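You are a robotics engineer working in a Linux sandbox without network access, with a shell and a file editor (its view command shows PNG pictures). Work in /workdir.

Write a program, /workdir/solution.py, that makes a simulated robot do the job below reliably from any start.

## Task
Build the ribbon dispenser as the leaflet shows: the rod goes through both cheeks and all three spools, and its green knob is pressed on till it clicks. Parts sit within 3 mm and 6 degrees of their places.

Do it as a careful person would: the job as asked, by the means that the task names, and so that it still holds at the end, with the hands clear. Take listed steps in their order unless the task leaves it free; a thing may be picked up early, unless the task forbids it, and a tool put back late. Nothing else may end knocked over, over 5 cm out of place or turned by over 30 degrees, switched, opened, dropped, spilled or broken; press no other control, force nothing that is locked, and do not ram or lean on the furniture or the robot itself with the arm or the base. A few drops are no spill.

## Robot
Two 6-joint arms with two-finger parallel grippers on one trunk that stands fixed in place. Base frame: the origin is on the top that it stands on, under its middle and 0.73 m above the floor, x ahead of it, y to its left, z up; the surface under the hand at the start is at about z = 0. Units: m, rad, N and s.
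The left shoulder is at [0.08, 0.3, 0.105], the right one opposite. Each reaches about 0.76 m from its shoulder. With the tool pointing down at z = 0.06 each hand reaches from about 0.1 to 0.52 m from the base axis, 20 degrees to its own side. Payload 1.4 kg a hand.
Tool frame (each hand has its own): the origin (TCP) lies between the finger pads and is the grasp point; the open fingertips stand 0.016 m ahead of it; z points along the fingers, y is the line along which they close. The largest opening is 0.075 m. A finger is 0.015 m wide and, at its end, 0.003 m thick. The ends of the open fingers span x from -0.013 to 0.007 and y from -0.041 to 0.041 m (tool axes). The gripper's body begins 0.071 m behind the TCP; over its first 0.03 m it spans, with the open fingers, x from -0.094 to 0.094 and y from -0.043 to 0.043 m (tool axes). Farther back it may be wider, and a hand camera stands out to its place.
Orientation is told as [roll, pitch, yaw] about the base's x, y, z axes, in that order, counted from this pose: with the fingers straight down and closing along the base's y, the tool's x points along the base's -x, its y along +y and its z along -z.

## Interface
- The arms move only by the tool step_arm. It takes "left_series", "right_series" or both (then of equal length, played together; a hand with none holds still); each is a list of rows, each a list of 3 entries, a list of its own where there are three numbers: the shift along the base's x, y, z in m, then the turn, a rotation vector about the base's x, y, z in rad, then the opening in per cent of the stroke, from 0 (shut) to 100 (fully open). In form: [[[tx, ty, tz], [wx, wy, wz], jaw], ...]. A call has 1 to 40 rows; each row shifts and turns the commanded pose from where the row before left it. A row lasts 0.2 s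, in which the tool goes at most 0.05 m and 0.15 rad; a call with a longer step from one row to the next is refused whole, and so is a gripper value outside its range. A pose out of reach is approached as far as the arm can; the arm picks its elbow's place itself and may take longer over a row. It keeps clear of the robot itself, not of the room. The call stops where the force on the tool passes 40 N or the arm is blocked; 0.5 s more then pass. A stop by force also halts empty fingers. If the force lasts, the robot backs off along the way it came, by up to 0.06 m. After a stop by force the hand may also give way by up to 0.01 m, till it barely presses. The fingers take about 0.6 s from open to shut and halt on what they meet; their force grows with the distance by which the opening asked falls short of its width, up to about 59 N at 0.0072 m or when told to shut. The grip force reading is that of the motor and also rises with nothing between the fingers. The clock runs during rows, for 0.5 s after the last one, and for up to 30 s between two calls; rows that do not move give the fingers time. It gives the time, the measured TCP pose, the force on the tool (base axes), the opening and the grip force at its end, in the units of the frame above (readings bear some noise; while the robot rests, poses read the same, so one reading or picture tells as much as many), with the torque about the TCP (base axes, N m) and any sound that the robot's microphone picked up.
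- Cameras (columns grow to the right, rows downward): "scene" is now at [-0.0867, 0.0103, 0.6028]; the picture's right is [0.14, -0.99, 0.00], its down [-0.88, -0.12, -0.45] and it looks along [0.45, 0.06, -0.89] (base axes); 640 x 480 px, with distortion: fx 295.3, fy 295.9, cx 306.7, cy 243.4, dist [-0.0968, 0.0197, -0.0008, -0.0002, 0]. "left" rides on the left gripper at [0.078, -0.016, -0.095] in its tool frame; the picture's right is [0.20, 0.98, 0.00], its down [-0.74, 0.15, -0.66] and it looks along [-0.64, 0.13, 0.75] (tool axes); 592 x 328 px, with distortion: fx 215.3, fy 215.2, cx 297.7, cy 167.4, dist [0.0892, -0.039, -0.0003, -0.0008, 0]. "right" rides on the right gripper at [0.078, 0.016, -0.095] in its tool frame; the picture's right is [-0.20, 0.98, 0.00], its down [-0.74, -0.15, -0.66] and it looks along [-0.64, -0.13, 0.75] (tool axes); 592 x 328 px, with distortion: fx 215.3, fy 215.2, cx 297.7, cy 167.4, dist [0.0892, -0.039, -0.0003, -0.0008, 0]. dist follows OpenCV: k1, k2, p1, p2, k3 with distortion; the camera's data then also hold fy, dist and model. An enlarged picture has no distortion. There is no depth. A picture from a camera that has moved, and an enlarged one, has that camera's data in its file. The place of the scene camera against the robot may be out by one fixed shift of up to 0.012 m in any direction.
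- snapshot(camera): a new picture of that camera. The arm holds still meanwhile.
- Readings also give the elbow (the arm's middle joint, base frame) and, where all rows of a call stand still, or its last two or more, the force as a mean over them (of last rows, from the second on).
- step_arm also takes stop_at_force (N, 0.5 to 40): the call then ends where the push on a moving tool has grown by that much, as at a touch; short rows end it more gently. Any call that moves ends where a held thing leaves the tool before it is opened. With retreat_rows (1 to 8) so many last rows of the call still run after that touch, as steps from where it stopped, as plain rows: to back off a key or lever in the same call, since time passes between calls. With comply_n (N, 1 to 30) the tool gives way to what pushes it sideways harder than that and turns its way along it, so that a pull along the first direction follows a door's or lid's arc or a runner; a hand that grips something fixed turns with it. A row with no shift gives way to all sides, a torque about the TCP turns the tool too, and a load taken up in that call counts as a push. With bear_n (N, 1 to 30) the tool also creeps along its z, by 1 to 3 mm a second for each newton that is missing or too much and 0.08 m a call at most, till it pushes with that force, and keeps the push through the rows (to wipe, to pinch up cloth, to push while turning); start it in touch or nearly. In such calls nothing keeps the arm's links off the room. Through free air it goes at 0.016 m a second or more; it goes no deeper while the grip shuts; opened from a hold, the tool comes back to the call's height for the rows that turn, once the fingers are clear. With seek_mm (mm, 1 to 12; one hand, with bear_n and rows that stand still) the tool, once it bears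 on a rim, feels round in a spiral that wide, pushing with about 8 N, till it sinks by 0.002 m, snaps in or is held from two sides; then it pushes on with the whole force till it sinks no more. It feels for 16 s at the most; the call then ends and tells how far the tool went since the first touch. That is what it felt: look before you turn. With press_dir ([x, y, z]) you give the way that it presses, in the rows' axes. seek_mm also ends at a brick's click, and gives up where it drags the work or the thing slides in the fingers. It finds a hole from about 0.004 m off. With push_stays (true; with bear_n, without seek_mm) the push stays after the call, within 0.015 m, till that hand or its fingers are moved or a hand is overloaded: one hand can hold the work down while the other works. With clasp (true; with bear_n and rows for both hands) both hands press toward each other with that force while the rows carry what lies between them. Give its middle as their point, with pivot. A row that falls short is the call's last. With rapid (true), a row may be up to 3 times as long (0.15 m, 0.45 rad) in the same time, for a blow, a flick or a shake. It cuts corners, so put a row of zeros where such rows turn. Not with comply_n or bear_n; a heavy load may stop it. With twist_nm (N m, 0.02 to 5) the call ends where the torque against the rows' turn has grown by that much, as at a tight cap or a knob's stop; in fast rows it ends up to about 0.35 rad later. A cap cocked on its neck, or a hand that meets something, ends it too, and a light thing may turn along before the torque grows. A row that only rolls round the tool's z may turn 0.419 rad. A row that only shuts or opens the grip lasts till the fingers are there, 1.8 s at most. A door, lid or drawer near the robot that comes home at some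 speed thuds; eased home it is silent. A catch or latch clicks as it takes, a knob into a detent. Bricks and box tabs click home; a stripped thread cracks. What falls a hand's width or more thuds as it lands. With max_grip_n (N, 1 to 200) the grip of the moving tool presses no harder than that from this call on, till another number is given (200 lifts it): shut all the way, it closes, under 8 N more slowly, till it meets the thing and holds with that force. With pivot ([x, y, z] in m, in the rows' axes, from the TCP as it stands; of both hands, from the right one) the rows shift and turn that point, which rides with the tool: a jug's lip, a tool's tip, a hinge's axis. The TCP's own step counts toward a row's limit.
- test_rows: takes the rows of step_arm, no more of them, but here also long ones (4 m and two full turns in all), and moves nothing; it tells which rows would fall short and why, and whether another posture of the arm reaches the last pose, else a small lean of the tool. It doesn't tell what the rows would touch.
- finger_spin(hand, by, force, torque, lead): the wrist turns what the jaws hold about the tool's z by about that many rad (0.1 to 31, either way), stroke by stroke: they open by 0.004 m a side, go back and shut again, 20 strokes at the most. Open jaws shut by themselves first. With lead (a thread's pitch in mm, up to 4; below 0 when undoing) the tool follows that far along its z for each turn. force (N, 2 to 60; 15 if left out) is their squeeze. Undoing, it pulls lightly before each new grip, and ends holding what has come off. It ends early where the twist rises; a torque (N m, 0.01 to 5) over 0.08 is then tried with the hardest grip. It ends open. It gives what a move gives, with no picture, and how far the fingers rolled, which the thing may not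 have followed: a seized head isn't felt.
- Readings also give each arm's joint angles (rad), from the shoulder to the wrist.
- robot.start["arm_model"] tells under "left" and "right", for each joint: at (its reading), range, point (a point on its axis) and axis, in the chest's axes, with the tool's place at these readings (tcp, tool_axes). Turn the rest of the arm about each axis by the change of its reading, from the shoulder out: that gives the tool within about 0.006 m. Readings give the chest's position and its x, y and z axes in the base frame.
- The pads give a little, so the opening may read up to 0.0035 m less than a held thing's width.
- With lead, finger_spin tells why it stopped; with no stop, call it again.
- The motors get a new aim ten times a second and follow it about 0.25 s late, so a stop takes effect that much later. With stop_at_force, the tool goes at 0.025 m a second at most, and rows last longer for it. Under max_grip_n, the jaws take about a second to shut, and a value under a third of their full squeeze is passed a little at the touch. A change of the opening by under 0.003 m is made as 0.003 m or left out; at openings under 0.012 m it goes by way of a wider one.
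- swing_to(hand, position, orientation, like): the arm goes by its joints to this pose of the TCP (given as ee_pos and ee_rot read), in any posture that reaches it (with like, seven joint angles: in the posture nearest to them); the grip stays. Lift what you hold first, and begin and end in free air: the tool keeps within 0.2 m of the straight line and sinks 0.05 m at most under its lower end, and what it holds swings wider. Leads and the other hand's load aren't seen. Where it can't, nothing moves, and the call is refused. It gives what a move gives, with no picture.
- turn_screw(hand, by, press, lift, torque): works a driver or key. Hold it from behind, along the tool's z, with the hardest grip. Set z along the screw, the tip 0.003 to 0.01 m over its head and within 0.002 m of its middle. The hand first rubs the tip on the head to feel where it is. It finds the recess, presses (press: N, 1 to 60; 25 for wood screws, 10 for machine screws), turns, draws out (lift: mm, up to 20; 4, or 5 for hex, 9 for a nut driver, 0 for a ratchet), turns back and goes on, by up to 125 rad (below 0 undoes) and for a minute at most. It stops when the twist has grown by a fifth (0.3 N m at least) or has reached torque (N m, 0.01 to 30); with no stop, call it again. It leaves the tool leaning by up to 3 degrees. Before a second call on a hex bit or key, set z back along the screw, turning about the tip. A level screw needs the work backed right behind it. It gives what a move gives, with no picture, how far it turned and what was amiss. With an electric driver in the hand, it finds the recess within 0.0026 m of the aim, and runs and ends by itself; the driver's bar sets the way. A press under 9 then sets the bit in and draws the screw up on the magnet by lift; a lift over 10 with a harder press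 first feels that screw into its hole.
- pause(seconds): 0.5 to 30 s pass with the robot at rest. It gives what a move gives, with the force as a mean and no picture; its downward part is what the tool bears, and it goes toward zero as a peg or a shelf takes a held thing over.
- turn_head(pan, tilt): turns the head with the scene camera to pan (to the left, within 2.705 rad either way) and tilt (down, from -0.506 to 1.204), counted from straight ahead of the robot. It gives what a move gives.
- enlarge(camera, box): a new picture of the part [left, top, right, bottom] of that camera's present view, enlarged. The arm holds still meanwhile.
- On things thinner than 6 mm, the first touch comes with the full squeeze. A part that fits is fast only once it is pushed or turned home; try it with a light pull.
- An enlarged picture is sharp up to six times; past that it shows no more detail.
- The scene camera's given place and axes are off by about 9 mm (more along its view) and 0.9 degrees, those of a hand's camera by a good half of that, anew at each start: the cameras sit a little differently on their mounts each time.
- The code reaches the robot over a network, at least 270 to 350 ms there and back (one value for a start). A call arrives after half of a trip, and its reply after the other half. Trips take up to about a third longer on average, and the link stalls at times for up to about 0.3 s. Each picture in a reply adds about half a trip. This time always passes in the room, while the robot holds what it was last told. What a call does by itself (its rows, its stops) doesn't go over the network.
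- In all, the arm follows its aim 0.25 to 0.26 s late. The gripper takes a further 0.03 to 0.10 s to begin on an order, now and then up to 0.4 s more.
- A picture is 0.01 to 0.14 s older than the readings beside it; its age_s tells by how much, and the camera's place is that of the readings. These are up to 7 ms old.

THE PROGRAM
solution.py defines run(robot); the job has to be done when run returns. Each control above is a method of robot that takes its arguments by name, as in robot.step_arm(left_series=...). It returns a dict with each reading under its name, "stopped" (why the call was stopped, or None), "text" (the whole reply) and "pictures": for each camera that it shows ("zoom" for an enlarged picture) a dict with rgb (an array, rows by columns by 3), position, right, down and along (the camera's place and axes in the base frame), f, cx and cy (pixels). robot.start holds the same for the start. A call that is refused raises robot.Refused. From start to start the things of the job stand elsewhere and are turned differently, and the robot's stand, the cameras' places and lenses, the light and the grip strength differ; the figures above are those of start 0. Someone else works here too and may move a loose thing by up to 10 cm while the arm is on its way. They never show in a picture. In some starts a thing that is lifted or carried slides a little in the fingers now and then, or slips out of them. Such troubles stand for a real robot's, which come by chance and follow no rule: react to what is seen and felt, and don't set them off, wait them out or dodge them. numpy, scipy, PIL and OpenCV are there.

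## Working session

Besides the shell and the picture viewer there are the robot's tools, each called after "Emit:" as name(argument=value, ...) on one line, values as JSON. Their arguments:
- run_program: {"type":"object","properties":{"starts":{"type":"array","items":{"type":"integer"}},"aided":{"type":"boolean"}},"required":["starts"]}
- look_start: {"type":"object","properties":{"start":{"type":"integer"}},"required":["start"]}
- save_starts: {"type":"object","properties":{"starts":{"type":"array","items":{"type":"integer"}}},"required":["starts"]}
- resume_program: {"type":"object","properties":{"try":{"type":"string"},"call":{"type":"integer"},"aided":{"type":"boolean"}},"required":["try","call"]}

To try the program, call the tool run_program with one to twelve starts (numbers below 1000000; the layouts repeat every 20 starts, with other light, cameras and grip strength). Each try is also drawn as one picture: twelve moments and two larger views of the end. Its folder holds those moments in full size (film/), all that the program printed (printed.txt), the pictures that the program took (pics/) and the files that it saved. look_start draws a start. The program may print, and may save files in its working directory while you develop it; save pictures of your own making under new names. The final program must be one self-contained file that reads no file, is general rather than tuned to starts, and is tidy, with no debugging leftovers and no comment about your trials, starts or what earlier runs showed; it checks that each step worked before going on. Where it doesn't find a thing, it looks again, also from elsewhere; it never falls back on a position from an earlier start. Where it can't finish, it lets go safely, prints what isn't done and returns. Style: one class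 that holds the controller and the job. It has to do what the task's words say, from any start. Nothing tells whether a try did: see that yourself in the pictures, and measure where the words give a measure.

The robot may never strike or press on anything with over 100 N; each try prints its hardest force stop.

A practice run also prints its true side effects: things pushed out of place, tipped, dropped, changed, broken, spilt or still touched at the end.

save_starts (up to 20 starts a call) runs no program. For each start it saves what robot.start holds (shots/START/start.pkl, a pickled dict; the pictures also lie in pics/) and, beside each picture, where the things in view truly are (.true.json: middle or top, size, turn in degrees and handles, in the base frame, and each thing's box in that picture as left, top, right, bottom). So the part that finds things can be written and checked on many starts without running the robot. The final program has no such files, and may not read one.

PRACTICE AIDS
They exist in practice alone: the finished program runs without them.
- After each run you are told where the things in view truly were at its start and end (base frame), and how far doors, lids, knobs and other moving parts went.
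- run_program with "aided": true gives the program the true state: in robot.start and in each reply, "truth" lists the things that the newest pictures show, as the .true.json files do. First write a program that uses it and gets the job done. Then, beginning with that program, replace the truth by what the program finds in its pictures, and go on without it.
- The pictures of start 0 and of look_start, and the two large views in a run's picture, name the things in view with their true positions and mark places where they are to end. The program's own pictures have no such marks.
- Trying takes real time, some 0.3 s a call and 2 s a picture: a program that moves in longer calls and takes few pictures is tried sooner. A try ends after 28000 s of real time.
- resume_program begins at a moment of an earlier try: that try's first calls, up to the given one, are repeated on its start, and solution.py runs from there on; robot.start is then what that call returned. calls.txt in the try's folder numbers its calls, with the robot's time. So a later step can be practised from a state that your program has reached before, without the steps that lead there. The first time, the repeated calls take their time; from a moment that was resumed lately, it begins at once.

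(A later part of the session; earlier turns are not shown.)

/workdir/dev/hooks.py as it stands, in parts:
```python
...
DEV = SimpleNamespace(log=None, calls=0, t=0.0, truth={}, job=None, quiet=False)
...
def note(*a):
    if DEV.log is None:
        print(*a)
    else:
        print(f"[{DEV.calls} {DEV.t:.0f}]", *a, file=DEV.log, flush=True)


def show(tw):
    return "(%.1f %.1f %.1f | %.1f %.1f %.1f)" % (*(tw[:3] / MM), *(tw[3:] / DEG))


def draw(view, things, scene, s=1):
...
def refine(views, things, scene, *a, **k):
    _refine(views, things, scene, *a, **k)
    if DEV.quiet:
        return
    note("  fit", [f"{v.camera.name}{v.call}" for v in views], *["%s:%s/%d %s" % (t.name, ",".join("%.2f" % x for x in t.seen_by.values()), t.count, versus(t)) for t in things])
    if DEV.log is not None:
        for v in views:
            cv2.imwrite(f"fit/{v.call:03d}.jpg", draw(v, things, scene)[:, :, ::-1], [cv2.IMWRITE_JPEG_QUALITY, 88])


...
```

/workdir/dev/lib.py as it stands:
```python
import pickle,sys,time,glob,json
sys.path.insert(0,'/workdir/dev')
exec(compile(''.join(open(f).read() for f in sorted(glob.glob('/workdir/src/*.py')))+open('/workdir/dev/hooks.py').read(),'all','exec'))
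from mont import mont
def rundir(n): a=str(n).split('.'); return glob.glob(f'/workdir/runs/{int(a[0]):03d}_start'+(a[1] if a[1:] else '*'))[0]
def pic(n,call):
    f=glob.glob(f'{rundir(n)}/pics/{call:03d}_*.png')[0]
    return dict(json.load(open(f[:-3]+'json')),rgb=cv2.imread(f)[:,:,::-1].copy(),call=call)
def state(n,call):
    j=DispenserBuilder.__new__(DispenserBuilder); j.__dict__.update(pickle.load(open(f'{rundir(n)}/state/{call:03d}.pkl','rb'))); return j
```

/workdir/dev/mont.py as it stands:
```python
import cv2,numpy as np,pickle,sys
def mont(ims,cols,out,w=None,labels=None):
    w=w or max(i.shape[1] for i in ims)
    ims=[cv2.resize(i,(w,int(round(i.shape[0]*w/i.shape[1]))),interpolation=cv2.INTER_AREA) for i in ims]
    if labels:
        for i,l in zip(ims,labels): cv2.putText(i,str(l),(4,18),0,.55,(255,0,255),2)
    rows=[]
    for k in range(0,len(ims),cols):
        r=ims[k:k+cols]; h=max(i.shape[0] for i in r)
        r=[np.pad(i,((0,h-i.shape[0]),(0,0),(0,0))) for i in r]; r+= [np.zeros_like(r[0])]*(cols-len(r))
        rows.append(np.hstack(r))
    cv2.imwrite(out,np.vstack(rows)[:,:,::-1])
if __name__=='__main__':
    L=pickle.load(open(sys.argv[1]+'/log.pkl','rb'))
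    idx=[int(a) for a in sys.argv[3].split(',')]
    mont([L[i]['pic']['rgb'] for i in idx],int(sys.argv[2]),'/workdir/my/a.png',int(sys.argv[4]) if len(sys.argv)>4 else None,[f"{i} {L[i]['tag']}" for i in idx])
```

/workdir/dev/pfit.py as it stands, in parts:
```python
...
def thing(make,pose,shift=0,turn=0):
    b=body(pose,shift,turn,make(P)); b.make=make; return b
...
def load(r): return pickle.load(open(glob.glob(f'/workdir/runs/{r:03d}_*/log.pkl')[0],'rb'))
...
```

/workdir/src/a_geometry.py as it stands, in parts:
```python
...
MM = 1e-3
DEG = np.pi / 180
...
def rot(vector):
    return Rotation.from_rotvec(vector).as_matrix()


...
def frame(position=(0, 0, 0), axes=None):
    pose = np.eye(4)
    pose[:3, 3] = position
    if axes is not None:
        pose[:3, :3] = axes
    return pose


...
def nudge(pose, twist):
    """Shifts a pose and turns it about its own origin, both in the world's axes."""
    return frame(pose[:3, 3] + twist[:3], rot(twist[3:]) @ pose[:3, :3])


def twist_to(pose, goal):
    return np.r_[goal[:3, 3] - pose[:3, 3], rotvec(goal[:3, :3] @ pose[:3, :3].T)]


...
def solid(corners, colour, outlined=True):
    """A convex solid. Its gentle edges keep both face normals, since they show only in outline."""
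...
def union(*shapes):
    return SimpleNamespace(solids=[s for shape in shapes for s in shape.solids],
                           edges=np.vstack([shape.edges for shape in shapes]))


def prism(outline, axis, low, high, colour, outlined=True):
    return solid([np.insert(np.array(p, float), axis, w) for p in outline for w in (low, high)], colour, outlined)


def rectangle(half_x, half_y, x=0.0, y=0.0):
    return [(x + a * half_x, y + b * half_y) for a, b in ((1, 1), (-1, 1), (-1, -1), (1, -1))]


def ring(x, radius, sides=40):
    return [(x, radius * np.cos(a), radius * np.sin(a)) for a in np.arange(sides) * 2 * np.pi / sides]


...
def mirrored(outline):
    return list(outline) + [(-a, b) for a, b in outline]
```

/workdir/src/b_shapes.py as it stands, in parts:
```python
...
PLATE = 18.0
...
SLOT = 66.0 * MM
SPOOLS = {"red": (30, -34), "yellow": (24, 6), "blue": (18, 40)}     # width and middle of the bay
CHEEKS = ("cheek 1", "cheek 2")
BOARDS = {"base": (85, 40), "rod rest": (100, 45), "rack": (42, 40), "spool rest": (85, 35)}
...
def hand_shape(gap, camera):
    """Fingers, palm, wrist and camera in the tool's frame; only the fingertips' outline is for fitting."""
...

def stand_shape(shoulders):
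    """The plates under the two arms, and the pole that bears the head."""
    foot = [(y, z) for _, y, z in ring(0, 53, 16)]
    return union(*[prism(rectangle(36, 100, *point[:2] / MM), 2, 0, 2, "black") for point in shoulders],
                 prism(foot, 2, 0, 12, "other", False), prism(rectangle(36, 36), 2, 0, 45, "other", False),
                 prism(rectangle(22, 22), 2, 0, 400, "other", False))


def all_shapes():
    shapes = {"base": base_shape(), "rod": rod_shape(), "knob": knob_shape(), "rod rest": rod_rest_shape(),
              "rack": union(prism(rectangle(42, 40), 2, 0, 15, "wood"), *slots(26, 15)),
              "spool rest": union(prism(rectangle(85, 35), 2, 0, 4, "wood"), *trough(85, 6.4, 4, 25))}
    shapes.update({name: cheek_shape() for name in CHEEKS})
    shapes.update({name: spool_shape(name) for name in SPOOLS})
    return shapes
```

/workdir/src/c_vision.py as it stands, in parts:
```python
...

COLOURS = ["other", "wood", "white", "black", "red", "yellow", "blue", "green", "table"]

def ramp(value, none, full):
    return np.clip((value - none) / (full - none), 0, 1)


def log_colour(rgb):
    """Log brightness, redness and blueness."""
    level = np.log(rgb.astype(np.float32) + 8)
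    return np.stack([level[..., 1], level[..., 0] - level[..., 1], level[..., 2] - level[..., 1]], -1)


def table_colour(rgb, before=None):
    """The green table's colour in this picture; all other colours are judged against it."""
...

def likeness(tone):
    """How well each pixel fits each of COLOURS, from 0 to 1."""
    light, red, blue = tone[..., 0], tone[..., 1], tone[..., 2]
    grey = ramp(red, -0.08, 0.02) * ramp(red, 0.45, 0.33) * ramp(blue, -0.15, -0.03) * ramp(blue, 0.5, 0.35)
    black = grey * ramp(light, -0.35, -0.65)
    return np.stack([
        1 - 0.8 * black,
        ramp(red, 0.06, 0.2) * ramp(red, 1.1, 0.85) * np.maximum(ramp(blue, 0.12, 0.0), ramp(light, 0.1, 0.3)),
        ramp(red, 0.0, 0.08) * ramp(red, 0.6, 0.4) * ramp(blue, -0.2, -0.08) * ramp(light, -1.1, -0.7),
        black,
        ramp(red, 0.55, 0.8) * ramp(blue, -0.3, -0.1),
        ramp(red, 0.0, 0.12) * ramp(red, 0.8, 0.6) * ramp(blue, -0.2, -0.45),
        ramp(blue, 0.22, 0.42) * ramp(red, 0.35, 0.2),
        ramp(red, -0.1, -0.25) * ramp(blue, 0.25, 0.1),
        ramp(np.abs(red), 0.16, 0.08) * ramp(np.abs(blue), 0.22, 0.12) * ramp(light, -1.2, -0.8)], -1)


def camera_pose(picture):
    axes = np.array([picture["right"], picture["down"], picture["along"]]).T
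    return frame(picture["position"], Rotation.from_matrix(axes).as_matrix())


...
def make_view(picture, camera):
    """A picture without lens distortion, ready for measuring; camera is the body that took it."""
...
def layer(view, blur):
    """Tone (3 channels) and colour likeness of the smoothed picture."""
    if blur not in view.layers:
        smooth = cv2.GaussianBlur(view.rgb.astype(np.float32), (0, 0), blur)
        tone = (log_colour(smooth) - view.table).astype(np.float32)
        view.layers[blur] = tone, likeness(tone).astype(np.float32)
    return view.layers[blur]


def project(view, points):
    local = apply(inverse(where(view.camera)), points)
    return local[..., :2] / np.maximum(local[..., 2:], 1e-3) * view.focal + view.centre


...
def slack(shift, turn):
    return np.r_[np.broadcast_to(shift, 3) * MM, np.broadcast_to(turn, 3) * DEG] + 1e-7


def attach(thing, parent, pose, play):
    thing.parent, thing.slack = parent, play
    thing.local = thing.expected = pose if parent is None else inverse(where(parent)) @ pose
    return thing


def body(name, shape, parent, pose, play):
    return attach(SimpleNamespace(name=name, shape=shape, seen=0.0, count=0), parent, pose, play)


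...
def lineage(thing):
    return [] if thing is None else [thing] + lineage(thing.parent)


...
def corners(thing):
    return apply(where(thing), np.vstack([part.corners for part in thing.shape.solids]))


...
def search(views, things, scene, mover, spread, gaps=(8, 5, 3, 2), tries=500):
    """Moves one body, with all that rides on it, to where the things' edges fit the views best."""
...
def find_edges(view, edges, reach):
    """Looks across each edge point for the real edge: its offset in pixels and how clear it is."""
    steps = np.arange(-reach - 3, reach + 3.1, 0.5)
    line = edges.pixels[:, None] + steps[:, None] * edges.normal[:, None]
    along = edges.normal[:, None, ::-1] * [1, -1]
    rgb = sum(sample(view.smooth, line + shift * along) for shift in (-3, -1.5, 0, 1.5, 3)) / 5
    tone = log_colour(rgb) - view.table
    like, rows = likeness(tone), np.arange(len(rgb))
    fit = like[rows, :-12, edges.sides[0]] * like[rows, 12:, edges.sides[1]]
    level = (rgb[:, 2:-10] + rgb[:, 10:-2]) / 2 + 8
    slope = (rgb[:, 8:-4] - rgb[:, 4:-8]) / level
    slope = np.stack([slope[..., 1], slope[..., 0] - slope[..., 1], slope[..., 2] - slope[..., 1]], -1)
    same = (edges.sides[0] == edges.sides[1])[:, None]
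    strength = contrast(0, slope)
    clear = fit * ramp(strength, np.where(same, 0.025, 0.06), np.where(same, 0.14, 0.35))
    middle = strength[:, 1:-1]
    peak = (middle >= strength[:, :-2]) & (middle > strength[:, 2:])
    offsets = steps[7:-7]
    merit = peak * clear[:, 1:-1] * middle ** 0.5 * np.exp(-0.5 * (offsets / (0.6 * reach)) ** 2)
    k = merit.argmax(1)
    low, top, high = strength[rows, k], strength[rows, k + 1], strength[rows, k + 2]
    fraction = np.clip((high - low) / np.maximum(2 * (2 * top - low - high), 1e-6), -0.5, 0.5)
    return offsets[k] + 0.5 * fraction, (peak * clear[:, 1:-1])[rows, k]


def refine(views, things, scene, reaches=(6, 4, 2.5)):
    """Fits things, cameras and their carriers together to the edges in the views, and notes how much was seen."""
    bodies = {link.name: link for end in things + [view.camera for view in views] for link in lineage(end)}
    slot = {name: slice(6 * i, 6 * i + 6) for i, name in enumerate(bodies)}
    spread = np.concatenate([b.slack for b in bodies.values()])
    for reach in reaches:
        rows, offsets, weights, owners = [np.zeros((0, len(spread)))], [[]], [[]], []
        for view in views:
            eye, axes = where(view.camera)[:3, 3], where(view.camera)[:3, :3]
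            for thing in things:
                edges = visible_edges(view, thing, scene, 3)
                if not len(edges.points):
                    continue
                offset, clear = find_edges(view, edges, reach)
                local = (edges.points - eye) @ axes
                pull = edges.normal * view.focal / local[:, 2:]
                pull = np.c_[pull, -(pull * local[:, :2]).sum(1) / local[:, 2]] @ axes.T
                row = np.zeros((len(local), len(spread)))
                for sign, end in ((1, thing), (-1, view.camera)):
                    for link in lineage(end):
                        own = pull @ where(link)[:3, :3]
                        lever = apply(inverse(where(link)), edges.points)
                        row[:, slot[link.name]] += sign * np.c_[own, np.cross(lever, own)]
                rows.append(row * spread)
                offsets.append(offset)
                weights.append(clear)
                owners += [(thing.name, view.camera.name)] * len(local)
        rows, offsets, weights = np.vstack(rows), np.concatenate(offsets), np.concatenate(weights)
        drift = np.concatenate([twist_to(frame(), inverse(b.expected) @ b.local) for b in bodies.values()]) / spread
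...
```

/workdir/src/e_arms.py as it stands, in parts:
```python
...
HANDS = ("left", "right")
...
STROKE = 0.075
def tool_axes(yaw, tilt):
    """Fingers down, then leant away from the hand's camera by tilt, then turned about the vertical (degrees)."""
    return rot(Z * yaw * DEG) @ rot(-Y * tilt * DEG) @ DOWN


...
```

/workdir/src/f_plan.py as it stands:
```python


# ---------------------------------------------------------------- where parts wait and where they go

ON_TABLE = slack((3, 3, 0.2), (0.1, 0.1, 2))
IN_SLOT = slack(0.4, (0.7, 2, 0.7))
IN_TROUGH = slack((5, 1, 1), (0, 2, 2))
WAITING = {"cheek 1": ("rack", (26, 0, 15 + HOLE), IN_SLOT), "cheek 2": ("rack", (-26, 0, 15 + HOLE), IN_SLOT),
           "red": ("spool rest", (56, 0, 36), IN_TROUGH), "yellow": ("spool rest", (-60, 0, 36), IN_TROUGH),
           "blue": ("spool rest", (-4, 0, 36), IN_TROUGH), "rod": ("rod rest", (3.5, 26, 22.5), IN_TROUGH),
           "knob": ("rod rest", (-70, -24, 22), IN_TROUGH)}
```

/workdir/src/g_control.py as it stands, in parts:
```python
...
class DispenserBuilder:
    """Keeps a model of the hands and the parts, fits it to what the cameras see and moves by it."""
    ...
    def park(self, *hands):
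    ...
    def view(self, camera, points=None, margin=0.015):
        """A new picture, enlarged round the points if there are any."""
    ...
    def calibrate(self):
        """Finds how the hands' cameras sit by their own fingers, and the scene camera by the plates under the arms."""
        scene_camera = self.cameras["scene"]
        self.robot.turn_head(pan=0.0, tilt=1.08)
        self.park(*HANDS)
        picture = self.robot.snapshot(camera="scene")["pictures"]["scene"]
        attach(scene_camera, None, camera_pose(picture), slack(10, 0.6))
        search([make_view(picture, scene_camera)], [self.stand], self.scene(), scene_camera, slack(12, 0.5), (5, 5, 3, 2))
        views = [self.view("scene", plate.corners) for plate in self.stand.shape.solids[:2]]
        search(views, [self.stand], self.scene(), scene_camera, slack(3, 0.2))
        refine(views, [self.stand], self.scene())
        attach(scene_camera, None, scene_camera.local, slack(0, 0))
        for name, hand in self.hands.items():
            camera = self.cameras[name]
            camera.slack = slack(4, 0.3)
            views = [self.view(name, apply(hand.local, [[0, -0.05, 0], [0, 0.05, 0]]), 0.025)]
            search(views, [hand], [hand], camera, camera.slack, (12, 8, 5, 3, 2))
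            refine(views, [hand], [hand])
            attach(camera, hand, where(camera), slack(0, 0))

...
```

```bash
cd /workdir && python3 - <<'E'
s=open('/workdir/src/b_shapes.py').read()
a=s.index('def stand_shape'); b=s.index('def all_shapes')
s=s[:a]+'''def stand_shape(shoulders):
    """The plates under the two arms, of which only the inner ends are for fitting, and the pole of the head."""
    outline = mirrored([(36, 94), (30, 100), (36, -94), (30, -100)])
    plates = union(*[prism(point[:2] / MM + outline, 2, 0, 2, "black") for point in shoulders])
    plates.edges = plates.edges[np.abs(plates.edges[:, 1]) < abs(shoulders[0][1]) - 0.04]
    foot = [(y, z) for _, y, z in ring(0, 53, 16)]
    pole = [(x, y, z) for back, z in ((0, 45), (-80, 450)) for x, y in rectangle(20, 20, back)]
    return union(plates, prism(foot, 2, 0, 12, "other", False), prism(rectangle(36, 36), 2, 0, 45, "other", False),
                 solid(pole, "other", False))


'''+s[b:]
open('/workdir/src/b_shapes.py','w').write(s)
s=open('/workdir/src/c_vision.py').read()
s=s.replace('''def likeness(tone):
    """How well each pixel fits each of COLOURS, from 0 to 1."""
    light, red, blue = tone[..., 0], tone[..., 1], tone[..., 2]
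''','''def likeness(tone, rgb):
    """How well each pixel fits each of COLOURS, from 0 to 1."""
    light, red, blue = tone[..., 0], tone[..., 1], tone[..., 2]
    glare = ramp(rgb[..., 0], 246, 252)
''')
s=s.replace('''        ramp(red, 0.06, 0.2) * ramp(red, 1.1, 0.85) * np.maximum(ramp(blue, 0.12, 0.0), ramp(light, 0.1, 0.3)),
''','''        np.maximum(wood, glare),
''').replace('''    return np.stack([
        1 - 0.8''','''    wood = ramp(red, 0.06, 0.2) * ramp(red, 1.1, 0.85) * np.maximum(ramp(blue, 0.12, 0.0), ramp(light, 0.1, 0.3))
    return np.stack([
        1 - 0.8''')
s=s.replace('likeness(tone).astype','likeness(tone, smooth).astype').replace('likeness(tone), np','likeness(tone, rgb), np')
open('/workdir/src/c_vision.py','w').write(s)
s=open('/workdir/src/g_control.py').read()
a=s.index('        self.robot.turn_head'); b=s.index('        attach(scene_camera, None, scene_camera.local')
s=s[:a]+'''        self.robot.turn_head(pan=0.0, tilt=float(88 * DEG - np.arctan(235 / scene_camera.picture["f"])))
        self.park(*HANDS)
        picture = self.robot.snapshot(camera="scene")["pictures"]["scene"]
        scene_camera.table = table_colour(picture["rgb"])
        attach(scene_camera, None, camera_pose(picture), slack(10, 0.6))
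        views = [make_view(picture, scene_camera)]
        search(views, [self.stand], [self.stand], scene_camera, slack(12, 0.5), (5, 5, 3, 2))
        refine(views, [self.stand], [self.stand], (10, 6, 4))
        ends = self.stand.shape.edges[:, :3]
        views = [self.view("scene", ends[side * ends[:, 1] > 0], 0.03) for side in (1, -1)]
        refine(views, [self.stand], [self.stand], (20, 10, 5, 3))
'''+s[b:]
open('/workdir/src/g_control.py','w').write(s)
E
cat > dev/t7.py <<'E'
from lib import *
DEV.quiet=True
S=all_shapes()
for i in range(20):
    d=pickle.load(open(f'/workdir/shots/{i}/start.pkl','rb')); p=d['pictures']['scene']
    j=DispenserBuilder(SimpleNamespace(start=d)); c=j.cameras['scene']; c.slack=slack(10,.6)
    v=[make_view(p,c)]
    search(v,[j.stand],[j.stand],c,slack(12,.5),(5,5,3,2)); refine(v,[j.stand],[j.stand],(10,6,4))
    T={t['name']:t for t in json.load(open(f'/workdir/shots/{i}/pics/000_scene.true.json'))['things']}
    attach(c,None,c.local,slack(0,0)); s=''
    for n,m in(('base','dispenser base'),('rod rest','rod rest')):
        if m not in T: continue
        t=T[m]; b=body(n,S[n],None,frame([*t['centre'][:2],0],rot(Z*t['yaw']*DEG)),slack((10,10,0),(0,0,3)))
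        search(v,[b],[b],b,b.slack,(5,3,2)); refine(v,[b],[b]); s+=show(twist_to(b.expected,b.local))
    print(i,'%.2f'%j.stand.seen,show(twist_to(camera_pose(p),c.local)),s)
E
cd dev && python3 t7.py
```

```text
0 0.26 (1.4 27.3 -9.9 | 1.2 0.0 0.2) (-7.8 49.5 -0.0 | -0.0 0.0 -0.0)(-4.6 52.4 -0.0 | -0.0 0.0 0.5)
1 0.59 (-0.9 0.9 14.0 | -0.1 -0.2 0.1) (1.8 5.7 0.0 | 0.0 -0.0 0.5)(8.6 -1.3 0.0 | -0.0 -0.0 0.3)
2 0.81 (-1.0 -13.2 5.8 | -0.6 -0.1 0.3) (-1.4 -1.3 -0.0 | 0.0 0.0 0.1)(-3.3 0.8 -0.0 | 0.0 -0.0 -0.0)
3 0.84 (4.0 -4.6 -14.5 | -0.3 -0.2 0.0) (-1.3 1.0 0.0 | 0.0 -0.0 0.4)(1.2 1.7 0.0 | -0.0 -0.0 0.3)
4 0.84 (-5.5 -3.8 5.9 | -0.1 0.0 -0.1) (-0.4 -0.4 0.0 | 0.0 -0.0 -0.1)(-0.0 -0.6 -0.0 | 0.0 -0.0 0.3)
5 0.79 (-4.7 1.3 -1.8 | 0.1 0.1 -0.7) (-0.4 0.0 0.0 | -0.0 -0.0 -0.3)(1.9 -0.7 0.0 | -0.0 -0.0 -0.0)
6 0.67 (-1.6 -1.0 4.2 | -0.0 -0.1 0.1) (-1.6 -0.8 -0.0 | 0.0 0.0 -0.5)(-4.5 1.3 -0.0 | 0.0 0.0 0.1)
7 0.85 (-5.1 7.6 10.9 | 0.3 -0.0 -0.0) (-0.3 0.7 0.0 | -0.0 -0.0 -0.0)(2.5 -0.5 0.0 | -0.0 -0.0 0.9)
8 0.47 (0.3 -16.7 -42.7 | -0.6 0.4 -0.8) (-14.2 -6.1 -0.0 | 0.0 -0.0 -0.2)(-27.4 -8.2 -0.0 | -0.0 -0.0 0.5)
9 0.75 (-2.5 1.0 2.1 | 0.1 0.0 -0.2) (-0.7 -0.7 0.0 | -0.0 -0.0 0.0)(0.3 0.0 0.0 | -0.0 -0.0 -0.1)
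10 0.59 (-4.2 2.6 13.8 | 0.2 0.0 -0.5) (-0.9 0.1 0.0 | 0.0 -0.0 0.7)(0.6 2.3 0.0 | -0.0 -0.0 0.7)
11 0.86 (6.5 6.6 0.0 | 0.3 -0.4 0.0) (0.0 0.3 0.0 | 0.0 -0.0 0.2)(3.6 -0.3 0.0 | -0.0 -0.0 -0.3)
12 0.68 (-13.8 -9.3 -0.4 | -0.5 0.4 0.3) (1.5 -0.6 0.0 | 0.0 -0.0 0.0)(2.6 -0.4 0.0 | -0.0 -0.0 -0.2)
13 0.71 (1.3 -7.3 12.3 | -0.3 -0.3 -0.2) (-1.2 -0.4 0.0 | 0.0 -0.0 0.1)(0.4 1.0 -0.0 | 0.0 -0.0 0.1)
14 0.58 (-2.7 -0.1 13.7 | -0.2 -0.1 0.2) (2.2 3.0 0.0 | -0.0 -0.0 -0.2)(3.9 0.4 0.0 | -0.0 -0.0 -0.4)
15 0.71 (1.3 -9.5 -3.8 | -0.3 -0.1 -0.0) (0.6 -0.4 0.0 | 0.0 -0.0 0.4)(1.5 2.1 0.0 | 0.0 -0.0 -0.1)
16 0.33 (-3.9 -40.0 -15.7 | -1.8 0.3 -0.2) (-14.7 -40.1 -0.0 | 0.0 -0.0 -0.5)(-30.6 13.2 -0.0 | -0.0 0.0 -0.0)
17 0.76 (-5.7 -1.6 3.6 | -0.1 0.1 0.0) (-0.2 -0.2 0.0 | -0.0 -0.0 -0.4)(1.3 -2.2 0.0 | -0.0 -0.0 0.3)
18 0.77 (-19.5 3.1 7.6 | 0.3 0.5 -1.1) (1.4 -0.6 0.0 | 0.0 -0.0 -0.4)(0.1 -1.3 0.0 | -0.0 -0.0 -0.1)
19 0.52 (-12.5 3.5 11.6 | 0.1 0.3 -0.4) (3.5 2.5 0.0 | -0.0 -0.0 -0.6)(4.7 3.1 -0.0 | -0.0 0.0 0.4)
```

```bash
cd /workdir && sed -i 's/abs(shoulders\[0\]\[1\]) - 0.04\]/abs(shoulders[0][1]) - 0.07]/' src/b_shapes.py && cd dev && python3 t7.py | cut -c1-130 | awk '$2<0.62' ; cat > t8.py <<'E'
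from lib import *
DEV.quiet=True
ims=[]
for i in (0,8,16,19,1,14):
    d=pickle.load(open(f'/workdir/shots/{i}/start.pkl','rb')); p=d['pictures']['scene']
    j=DispenserBuilder(SimpleNamespace(start=d)); c=j.cameras['scene']; c.slack=slack(10,.6)
    v=[make_view(p,c)]
    search(v,[j.stand],[j.stand],c,slack(12,.5),(5,5,3,2)); refine(v,[j.stand],[j.stand],(10,6,4))
    ims.append(draw(v[0],[j.stand],[j.stand])[230:]); l=layer(v[0],1)[1]; ims.append((l[230:,:,[1,8,3]]*255).astype(np.uint8))
    px=project(v[0],[[.06,.23,0],[.06,-.23,0]]).astype(int).clip(0,[639,479]); print(i,layer(v[0],1)[0][px[:,1],px[:,0]].ravel())
mont(ims,4,'/workdir/my/a.png',480)
E
python3 t8.py
```

```text
0 0.24 (1.4 27.2 -10.0 | 1.2 0.0 0.3) (-7.3 49.5 -0.0 | -0.0 0.0 0.0)(-4.5 52.4 -0.0 | -0.0 0.0 0.5)
1 0.55 (2.6 -2.3 0.6 | -0.1 -0.1 -0.1) (0.3 -0.3 0.0 | -0.0 -0.0 0.1)(2.4 -2.1 0.0 | 0.0 -0.0 0.0)
6 0.57 (-1.5 -0.6 4.1 | -0.0 0.0 0.2) (-2.3 -0.6 -0.0 | 0.0 0.0 -0.4)(-5.1 1.7 -0.0 | 0.0 0.0 0.1)
8 0.36 (-11.8 -3.9 14.6 | -0.1 0.3 -0.2) (-6.6 4.8 -0.0 | 0.0 0.0 0.1)(2.3 2.3 0.0 | -0.0 -0.0 1.0)
12 0.51 (-12.1 -9.1 -0.9 | -0.5 0.5 0.3) (2.0 -0.9 0.0 | 0.0 -0.0 -0.0)(2.7 -0.6 0.0 | -0.0 -0.0 -0.3)
13 0.49 (1.7 -7.4 12.0 | -0.3 -0.2 -0.1) (-1.9 -0.4 0.0 | 0.0 -0.0 0.1)(-0.3 1.5 0.0 | -0.0 -0.0 0.3)
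14 0.46 (1.3 -4.9 -3.8 | -0.2 -0.0 0.1) (-1.5 -0.5 -0.0 | 0.0 0.0 -0.5)(-3.4 1.4 -0.0 | 0.0 0.0 -0.6)
16 0.33 (-0.2 -17.2 -4.4 | -1.0 0.0 0.6) (-3.0 -8.4 -0.0 | -0.0 0.0 -0.2)(-6.8 -4.7 -0.0 | -0.0 -0.0 -0.0)
17 0.60 (-5.2 -1.7 3.1 | -0.1 0.2 0.0) (-0.9 -0.3 0.0 | -0.0 -0.0 -0.4)(0.3 -1.9 0.0 | -0.0 -0.0 0.3)
19 0.38 (-11.0 -0.3 0.5 | -0.0 0.4 -0.1) (-2.1 0.3 0.0 | 0.0 -0.0 -0.3)(-1.8 2.6 0.0 | -0.0 -0.0 0.2)
0 [ 0.17  0.02  0.03 -1.64  0.23  0.08]
8 [-0.5   0.22  0.17 -0.59  0.24  0.17]
16 [-0.6   0.24  0.17 -0.58  0.26  0.17]
19 [-0.46  0.23  0.16 -0.56  0.25  0.16]
1 [-0.54  0.24  0.16 -0.63  0.23  0.16]
14 [-0.49  0.21  0.16 -0.58  0.22  0.16]
```

View /workdir/my/a.png

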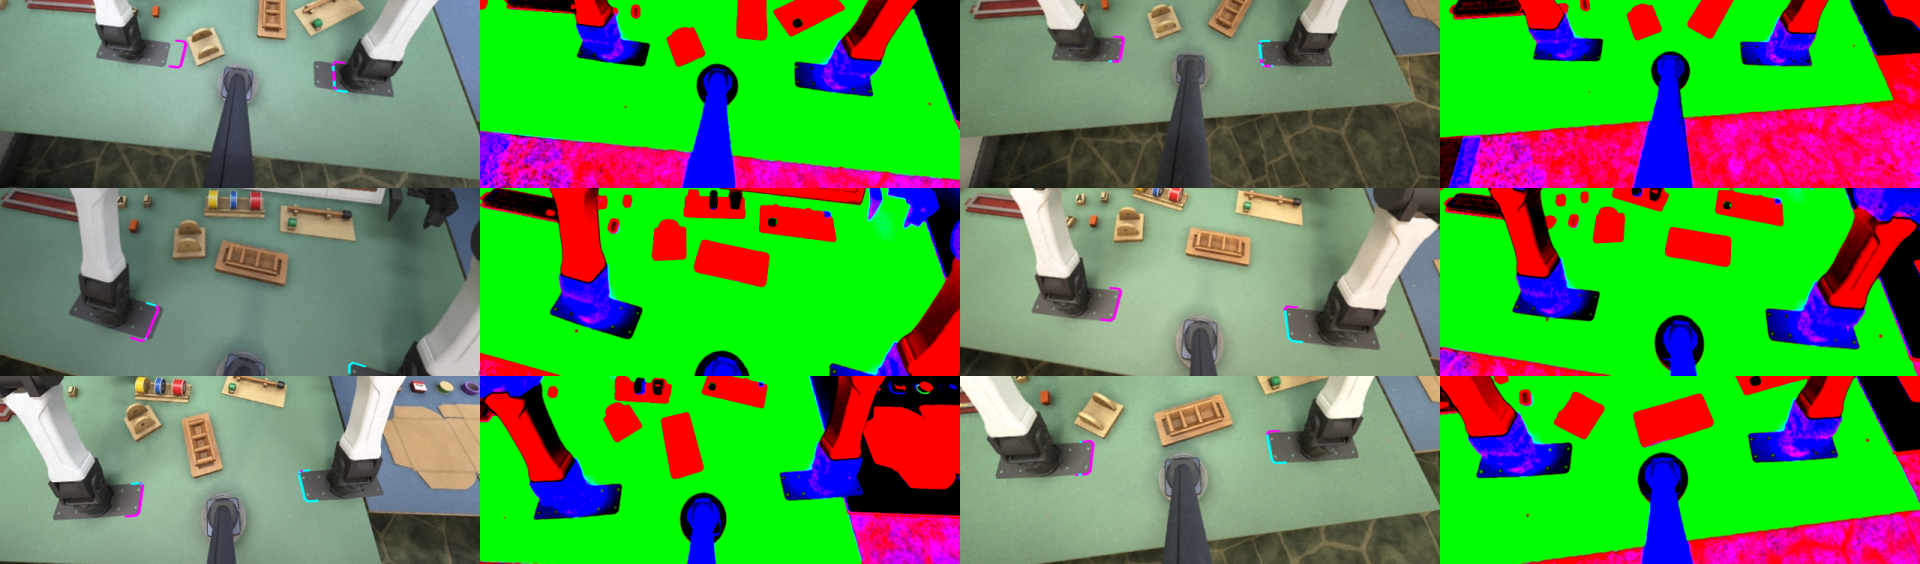

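```bash
cd /workdir && python3 - <<'E'
s=open('/workdir/src/c_vision.py').read()
s=s.replace('"white", "black", "red"','"white", "grey", "black", "red"').replace('''        black,
''','''        grey * ramp(light, 0.1, -0.1) * ramp(light, -1.2, -0.9),
        black,
''')
open('/workdir/src/c_vision.py','w').write(s)
s=open('/workdir/src/b_shapes.py').read()
s=s.replace('outline, 2, 0, 2, "black")','outline, 2, 0, 2, "grey")')
open('/workdir/src/b_shapes.py','w').write(s)
E
cd dev; python3 t7.py
```

```text
0 0.80 (0.6 -2.8 2.0 | -0.0 -0.0 -0.6) (-7.8 1.1 -0.0 | -0.0 0.0 -0.5)(-1.1 0.3 0.0 | -0.0 -0.0 -0.2)
1 0.84 (1.7 -2.7 0.2 | -0.2 -0.1 0.2) (-1.6 0.2 0.0 | -0.0 -0.0 0.4)(1.1 -0.6 0.0 | -0.0 -0.0 0.3)
2 0.81 (-0.8 -12.7 5.8 | -0.6 -0.0 0.4) (-2.0 -1.3 -0.0 | 0.0 0.0 0.2)(-3.9 1.0 -0.0 | 0.0 -0.0 0.0)
3 0.80 (4.2 -5.4 -14.7 | -0.2 -0.1 -0.1) (-2.6 0.5 -0.0 | 0.0 0.0 0.3)(-1.1 1.1 0.0 | -0.0 -0.0 0.1)
4 0.84 (-5.2 -3.7 5.9 | -0.1 0.1 -0.1) (-1.4 -0.4 0.0 | 0.0 -0.0 -0.1)(-1.2 -0.4 -0.0 | 0.0 -0.0 0.3)
5 0.88 (-4.3 1.2 -2.4 | 0.2 0.2 -0.7) (-1.3 -0.0 0.0 | -0.0 -0.0 -0.3)(0.7 -0.5 0.0 | -0.0 -0.0 -0.1)
6 0.81 (-1.5 -0.7 4.1 | -0.0 0.0 0.2) (-2.5 -0.6 -0.0 | 0.0 0.0 -0.4)(-5.2 1.8 -0.0 | 0.0 0.0 0.1)
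7 0.87 (-4.8 7.1 11.0 | 0.3 0.1 -0.1) (-1.2 0.4 0.0 | -0.0 -0.0 -0.1)(0.9 -0.5 0.0 | -0.0 -0.0 0.8)
8 0.85 (-13.4 -3.3 17.6 | -0.1 0.3 -0.5) (-8.0 4.1 0.0 | -0.0 0.0 -0.3)(0.8 0.9 0.0 | -0.0 -0.0 0.6)
9 0.80 (-2.2 0.9 2.1 | 0.1 0.1 -0.2) (-1.2 -0.7 0.0 | -0.0 -0.0 0.1)(-0.6 0.2 0.0 | -0.0 -0.0 -0.1)
10 0.81 (-5.4 3.4 14.1 | 0.2 0.1 -0.8) (-3.1 -0.5 0.0 | 0.0 -0.0 0.5)(-2.4 0.8 0.0 | -0.0 -0.0 0.4)
11 0.88 (6.9 6.6 -0.2 | 0.3 -0.3 0.1) (-1.3 0.2 0.0 | 0.0 -0.0 0.2)(1.8 -0.1 0.0 | -0.0 -0.0 -0.3)
12 0.88 (-13.9 -9.7 -0.7 | -0.5 0.5 0.3) (-0.4 -0.8 0.0 | 0.0 -0.0 0.0)(0.4 -0.4 0.0 | -0.0 -0.0 -0.2)
13 0.80 (1.5 -7.6 12.4 | -0.3 -0.2 -0.2) (-2.0 -0.5 0.0 | 0.0 -0.0 0.0)(-1.1 1.0 -0.0 | -0.0 -0.0 0.1)
14 0.80 (1.1 -5.1 -4.2 | -0.3 -0.0 0.1) (-1.7 -0.6 -0.0 | 0.0 0.0 -0.4)(-3.6 1.6 -0.0 | 0.0 0.0 -0.6)
15 0.81 (0.5 -8.6 -3.7 | -0.3 0.0 -0.4) (-1.6 -1.2 0.0 | 0.0 0.0 0.1)(-1.2 0.6 0.0 | 0.0 -0.0 -0.4)
16 0.85 (-6.2 -13.6 13.6 | -0.9 0.1 1.1) (-0.9 1.4 -0.0 | -0.0 0.0 0.2)(1.0 3.1 0.0 | -0.0 -0.0 0.4)
17 0.84 (-5.2 -1.7 3.1 | -0.1 0.2 0.0) (-1.0 -0.3 0.0 | -0.0 -0.0 -0.4)(0.2 -1.8 0.0 | -0.0 -0.0 0.3)
18 0.88 (-19.9 3.0 7.8 | 0.2 0.6 -0.8) (-0.2 0.6 0.0 | 0.0 -0.0 -0.2)(-0.3 -0.2 0.0 | -0.0 -0.0 0.2)
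19 0.82 (-10.2 -0.4 0.8 | 0.1 0.4 -0.4) (-1.1 -0.6 0.0 | 0.0 -0.0 -0.6)(-1.7 0.9 0.0 | -0.0 -0.0 -0.1)
```

```bash
cd /workdir && python3 - <<'E'
s=open('/workdir/src/c_vision.py').read()
s=s.replace('''def refine(views, things, scene, reaches=(6, 4, 2.5)):
    """Fits things, cameras and their carriers together to the edges in the views, and notes how much was seen."""
    bodies = {link.name: link for end in things + [view.camera for view in views] for link in lineage(end)}
''','''def refine(views, things, scene, reaches=(6, 4, 2.5), free=None):
    """Fits the free bodies (else the things, cameras and their carriers) to the views; notes how much was seen."""
    free = free or [link for end in things + [view.camera for view in views] for link in lineage(end)]
    bodies = {b.name: b for b in free}
''').replace('''                    for link in lineage(end):
                        own =''','''                    for link in (link for link in lineage(end) if link.name in bodies):
                        own =''')
s+='''

def lock_on(view, things, scene, mover, spreads):
    """Fits one body to a view, from where it is and after a search of each width; keeps the best fit."""
    free = [mover] + [thing for thing in things if thing.parent is not None and thing is not mover]
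    start, fits = [b.local for b in free], []
    for spread in [None, *spreads]:
        for b, place in zip(free, start):
            b.local = place
        if spread is not None:
            search([view], things, scene, mover, spread, (12, 8, 5, 3))
        refine([view], things, scene, free=free)
        fits.append((sum(thing.count for thing in things), [b.local for b in free]))
    note("   lock", mover.name, [int(fit[0]) for fit in fits])
    for b, place in zip(free, max(fits, key=lambda fit: fit[0])[1]):
        b.local = place
'''
open('/workdir/src/c_vision.py','w').write(s)
s=open('/workdir/dev/hooks.py').read()
s=s.replace('    if DEV.quiet:\n','    if DEV.quiet or k.get("free"):\n')
open('/workdir/dev/hooks.py','w').write(s)
E
cat >> src/f_plan.py <<'E'
PLACES = {"cheek 1": -SLOT, "cheek 2": SLOT, "rod": 0.005, "knob": -0.083,
          **{colour: bay * MM for colour, (_, bay) in SPOOLS.items()}}
WORK_SPOT, WORK_YAW = np.array([0.22, 0.02]), -90 * DEG
HOVER = 0.035


def raised(pose, height):
    return nudge(pose, [0, 0, height, 0, 0, 0])


def grips(name):
    """Ways to hold a part: the tool's pose in the part's frame. The final ones serve to fit the part."""
    def family(yaws, tilts, spot, pad, width, final, cost=0.0):
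        return [SimpleNamespace(pose=frame((spot - tool_axes(yaw, tilt) @ pad) * MM, tool_axes(yaw, tilt)), cost=cost,
                                width=width * MM, opening=min((width + 22) * MM, STROKE), final=final)
                for yaw in yaws for tilt in tilts]
    faces, sides = (90, -90), (0, 180)
    if name == "base":
        return family(sides, (0, 15), (0, 0, PLATE + 3), (3, 0, 16), 54, True)
    if name in CHEEKS:
        return family(faces, (-10, 0, 10, 20, 30), (0, 0, 12), (-3, 0, 3), 8, True)
    if name in SPOOLS:
        return family(faces, (0,), (0, 0, 15), (-2, 0, 0), SPOOLS[name][0], True)
    if name == "rod":
        return family((180,), (35,), (78, 0, 0), (0, 0, 6), 24, True) + \
            family(sides, (-20, 0, 20, 35), (50, 0, 0), (0, 0, 11), 10, False)
    return family((0,), (35,), (-1, 0, 0), (2, 0, 10), 24, True) + \
        family(faces, (-15, 0, 20, 35), (0, 0, 0), (0, 0, 10), 22, False) + \
        family(sides, (-15, 0, 20), (0, 0, 0), (0, 0, 10), 24, False)


def equivalents(name, pose):
    """The poses in which a part looks the same."""
    if name in CHEEKS:
        return [pose, pose @ frame(axes=rot(Z * np.pi))]
    if name == "base":
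        return [pose]
    turns = [pose @ frame(axes=rot(X * turn)) for turn in np.arange(0, 360, 10) * DEG]
    return turns + [turn @ frame(axes=rot(Z * np.pi)) for turn in turns] * (name in SPOOLS)


def hand_points(gap, camera):
    """Points spread through a hand, for testing what it would touch."""
    return np.vstack([(part.corners[:, None] * share + part.corners * (1 - share))[np.triu_indices(len(part.corners))]
                      for part in hand_shape(gap, camera).solids for share in (0.3, 0.7)])


def board_gaps(spots, yaws, obstacles):
    """For the base at each spot and yaw, its distance to each obstacle (middle, yaw and half size on the table)."""
    gaps = []
    for middle, yaw, half in obstacles:
        offset, turn = spots - middle, yaws - yaw
        mixing = np.abs([np.cos(turn), np.sin(turn)])
        apart = [np.abs(offset[..., 0] * np.cos(along + k * np.pi / 2) + offset[..., 1] * np.sin(along + k * np.pi / 2))
                 - own[k] - other[0] * mixing[k] - other[1] * mixing[1 - k]
                 for along, own, other in ((yaws, np.array(BOARDS["base"]) * MM, half),
                                           (yaw, half, np.array(BOARDS["base"]) * MM)) for k in (0, 1)]
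        gaps.append(np.max(np.broadcast_arrays(*apart), 0))
    return np.stack(gaps, -1)
E
cat > dev/t9.py <<'E'
from lib import *
# where can the base stand in each layout?
import os
for i in range(20):
    TT=json.load(open(f'/workdir/shots/{i}/pics/000_scene.true.json'))['things']; T={t['name']:t for t in TT}
    for h in HANDS:
        for t in json.load(open(f'/workdir/shots/{i}/pics/000_{h}.true.json'))['things']: T.setdefault(t['name'],t)
    ck=[t for t in TT if 'cheek' in t['name']]
    T['rack']=dict(centre=np.mean([c['centre'] for c in ck],0),yaw=ck[0]['yaw']); T['base']=T['dispenser base']; T.setdefault('spool rest',T['blue ribbon spool'])
    T.setdefault('rod rest',dict(centre=[.371,-.364],yaw=-106))
    obs=[(np.array(T[n]['centre'][:2]),T[n]['yaw']*DEG,np.array(BOARDS[n])*MM) for n in ('rack','spool rest','rod rest')]+[(np.zeros(2),0,np.array([.05,.05]))]
    g=np.stack(np.meshgrid(np.arange(.13,.33,.01),np.arange(-.08,.1,.01),np.arange(-110,-69,5)*DEG,indexing='ij'),-1).reshape(-1,3)
    gap=board_gaps(g[:,:2],g[:,2],obs).min(-1)
    cost=np.linalg.norm((g[:,:2]-WORK_SPOT)*[1,1.5],axis=1)+.15*np.abs(g[:,2]-WORK_YAW)+4*np.maximum(0,.02-gap)
    k=cost.argmin()
    print(i,'base',np.array(T['base']['centre'][:2]),T['base']['yaw'],'->',g[k,:2],round(g[k,2]/DEG),'gap %.0f'%(gap[k]*1e3),*[f"{n} {np.array(T[n]['centre'][:2])} {T[n]['yaw']:.0f}" for n in ('rack','spool rest','rod rest')])
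E
cd dev; python3 t9.py
```

```text
0 base [ 0.23 -0.08] 2.0 -> [0.22 0.02] -90 gap 28 rack [0.1 0.1] 31 spool rest [0.36 0.12] -90 rod rest [ 0.26 -0.25] -56
1 base [0.19 0.05] -168.0 -> [0.22 0.02] -90 gap 64 rack [0.26 0.22] 33 spool rest [0.37 0.17] -98 rod rest [ 0.36 -0.12] -110
2 base [0.24 0.09] 20.0 -> [0.22 0.02] -90 gap 19 rack [0.27 0.24] 22 spool rest [0.39 0.23] -88 rod rest [ 0.31 -0.14] -98
3 base [0.19 0.  ] 51.0 -> [0.22 0.02] -90 gap 35 rack [0.18 0.18] 4 spool rest [0.34 0.22] -97 rod rest [ 0.36 -0.17] -79
4 base [ 0.26 -0.01] 53.0 -> [0.22 0.02] -90 gap 29 rack [0.25 0.18] 6 spool rest [0.39 0.09] -84 rod rest [ 0.32 -0.24] -70
5 base [ 0.24 -0.1 ] 35.0 -> [0.22 0.01] -90 gap 23 rack [0.18 0.17] -19 spool rest [0.41 0.09] -78 rod rest [ 0.31 -0.34] -79
6 base [0.27 0.01] 106.0 -> [0.22 0.02] -90 gap 40 rack [0.24 0.19] 4 spool rest [0.41 0.09] -87 rod rest [ 0.4  -0.21] -56
7 base [ 0.21 -0.05] -112.0 -> [0.24 0.02] -95 gap 21 rack [0.15 0.13] -15 spool rest [0.34 0.02] 81 rod rest [ 0.21 -0.33] -109
8 base [ 0.19 -0.12] -30.0 -> [0.25 0.02] -90 gap 11 rack [0.15 0.08] 23 spool rest [0.33 0.17] -82 rod rest [ 0.38 -0.21] -78
9 base [ 0.19 -0.01] 134.0 -> [ 0.25 -0.  ] -90 gap 20 rack [0.21 0.15] 17 spool rest [0.4  0.16] -90 rod rest [ 0.41 -0.13] -73
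10 base [ 0.18 -0.06] 41.0 -> [0.21 0.01] -90 gap 21 rack [0.27 0.15] -33 spool rest [0.41 0.27] -94 rod rest [ 0.4 -0.2] -97
11 base [0.11 0.11] 4.0 -> [0.22 0.02] -90 gap 70 rack [0.26 0.29] -26 spool rest [0.39 0.3 ] -93 rod rest [ 0.4  -0.06] -72
12 base [0.25 0.06] 64.0 -> [0.22 0.02] -90 gap 21 rack [0.28 0.23] 26 spool rest [0.4  0.23] -94 rod rest [ 0.29 -0.19] -101
13 base [0.16 0.05] 136.0 -> [0.2  0.02] -90 gap 23 rack [0.31 0.11] 5 spool rest [0.43 0.03] 78 rod rest [ 0.37 -0.36] -106
14 base [ 0.13 -0.03] 105.0 -> [0.22 0.02] -90 gap 29 rack [0.16 0.19] -29 spool rest [0.34 0.17] -98 rod rest [ 0.26 -0.3 ] -76
15 base [ 0.22 -0.05] -116.0 -> [0.22 0.02] -90 gap 21 rack [0.16 0.18] -25 spool rest [0.4 0.1] -95 rod rest [ 0.37 -0.13] -100
16 base [0.25 0.03] 92.0 -> [0.22 0.02] -90 gap 45 rack [0.26 0.2 ] 18 spool rest [0.41 0.12] -77 rod rest [ 0.42 -0.11] -83
17 base [ 0.19 -0.05] 149.0 -> [0.22 0.02] -90 gap 32 rack [0.2  0.19] 23 spool rest [0.42 0.14] -96 rod rest [ 0.3  -0.32] -81
18 base [0.27 0.02] -3.0 -> [0.22 0.03] -90 gap 20 rack [0.2  0.22] -33 spool rest [0.36 0.22] -102 rod rest [ 0.24 -0.18] -72
19 base [ 0.23 -0.04] 85.0 -> [0.22 0.02] -90 gap 70 rack [0.27 0.22] 9 spool rest [0.4  0.15] -104 rod rest [ 0.39 -0.19] -98
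```

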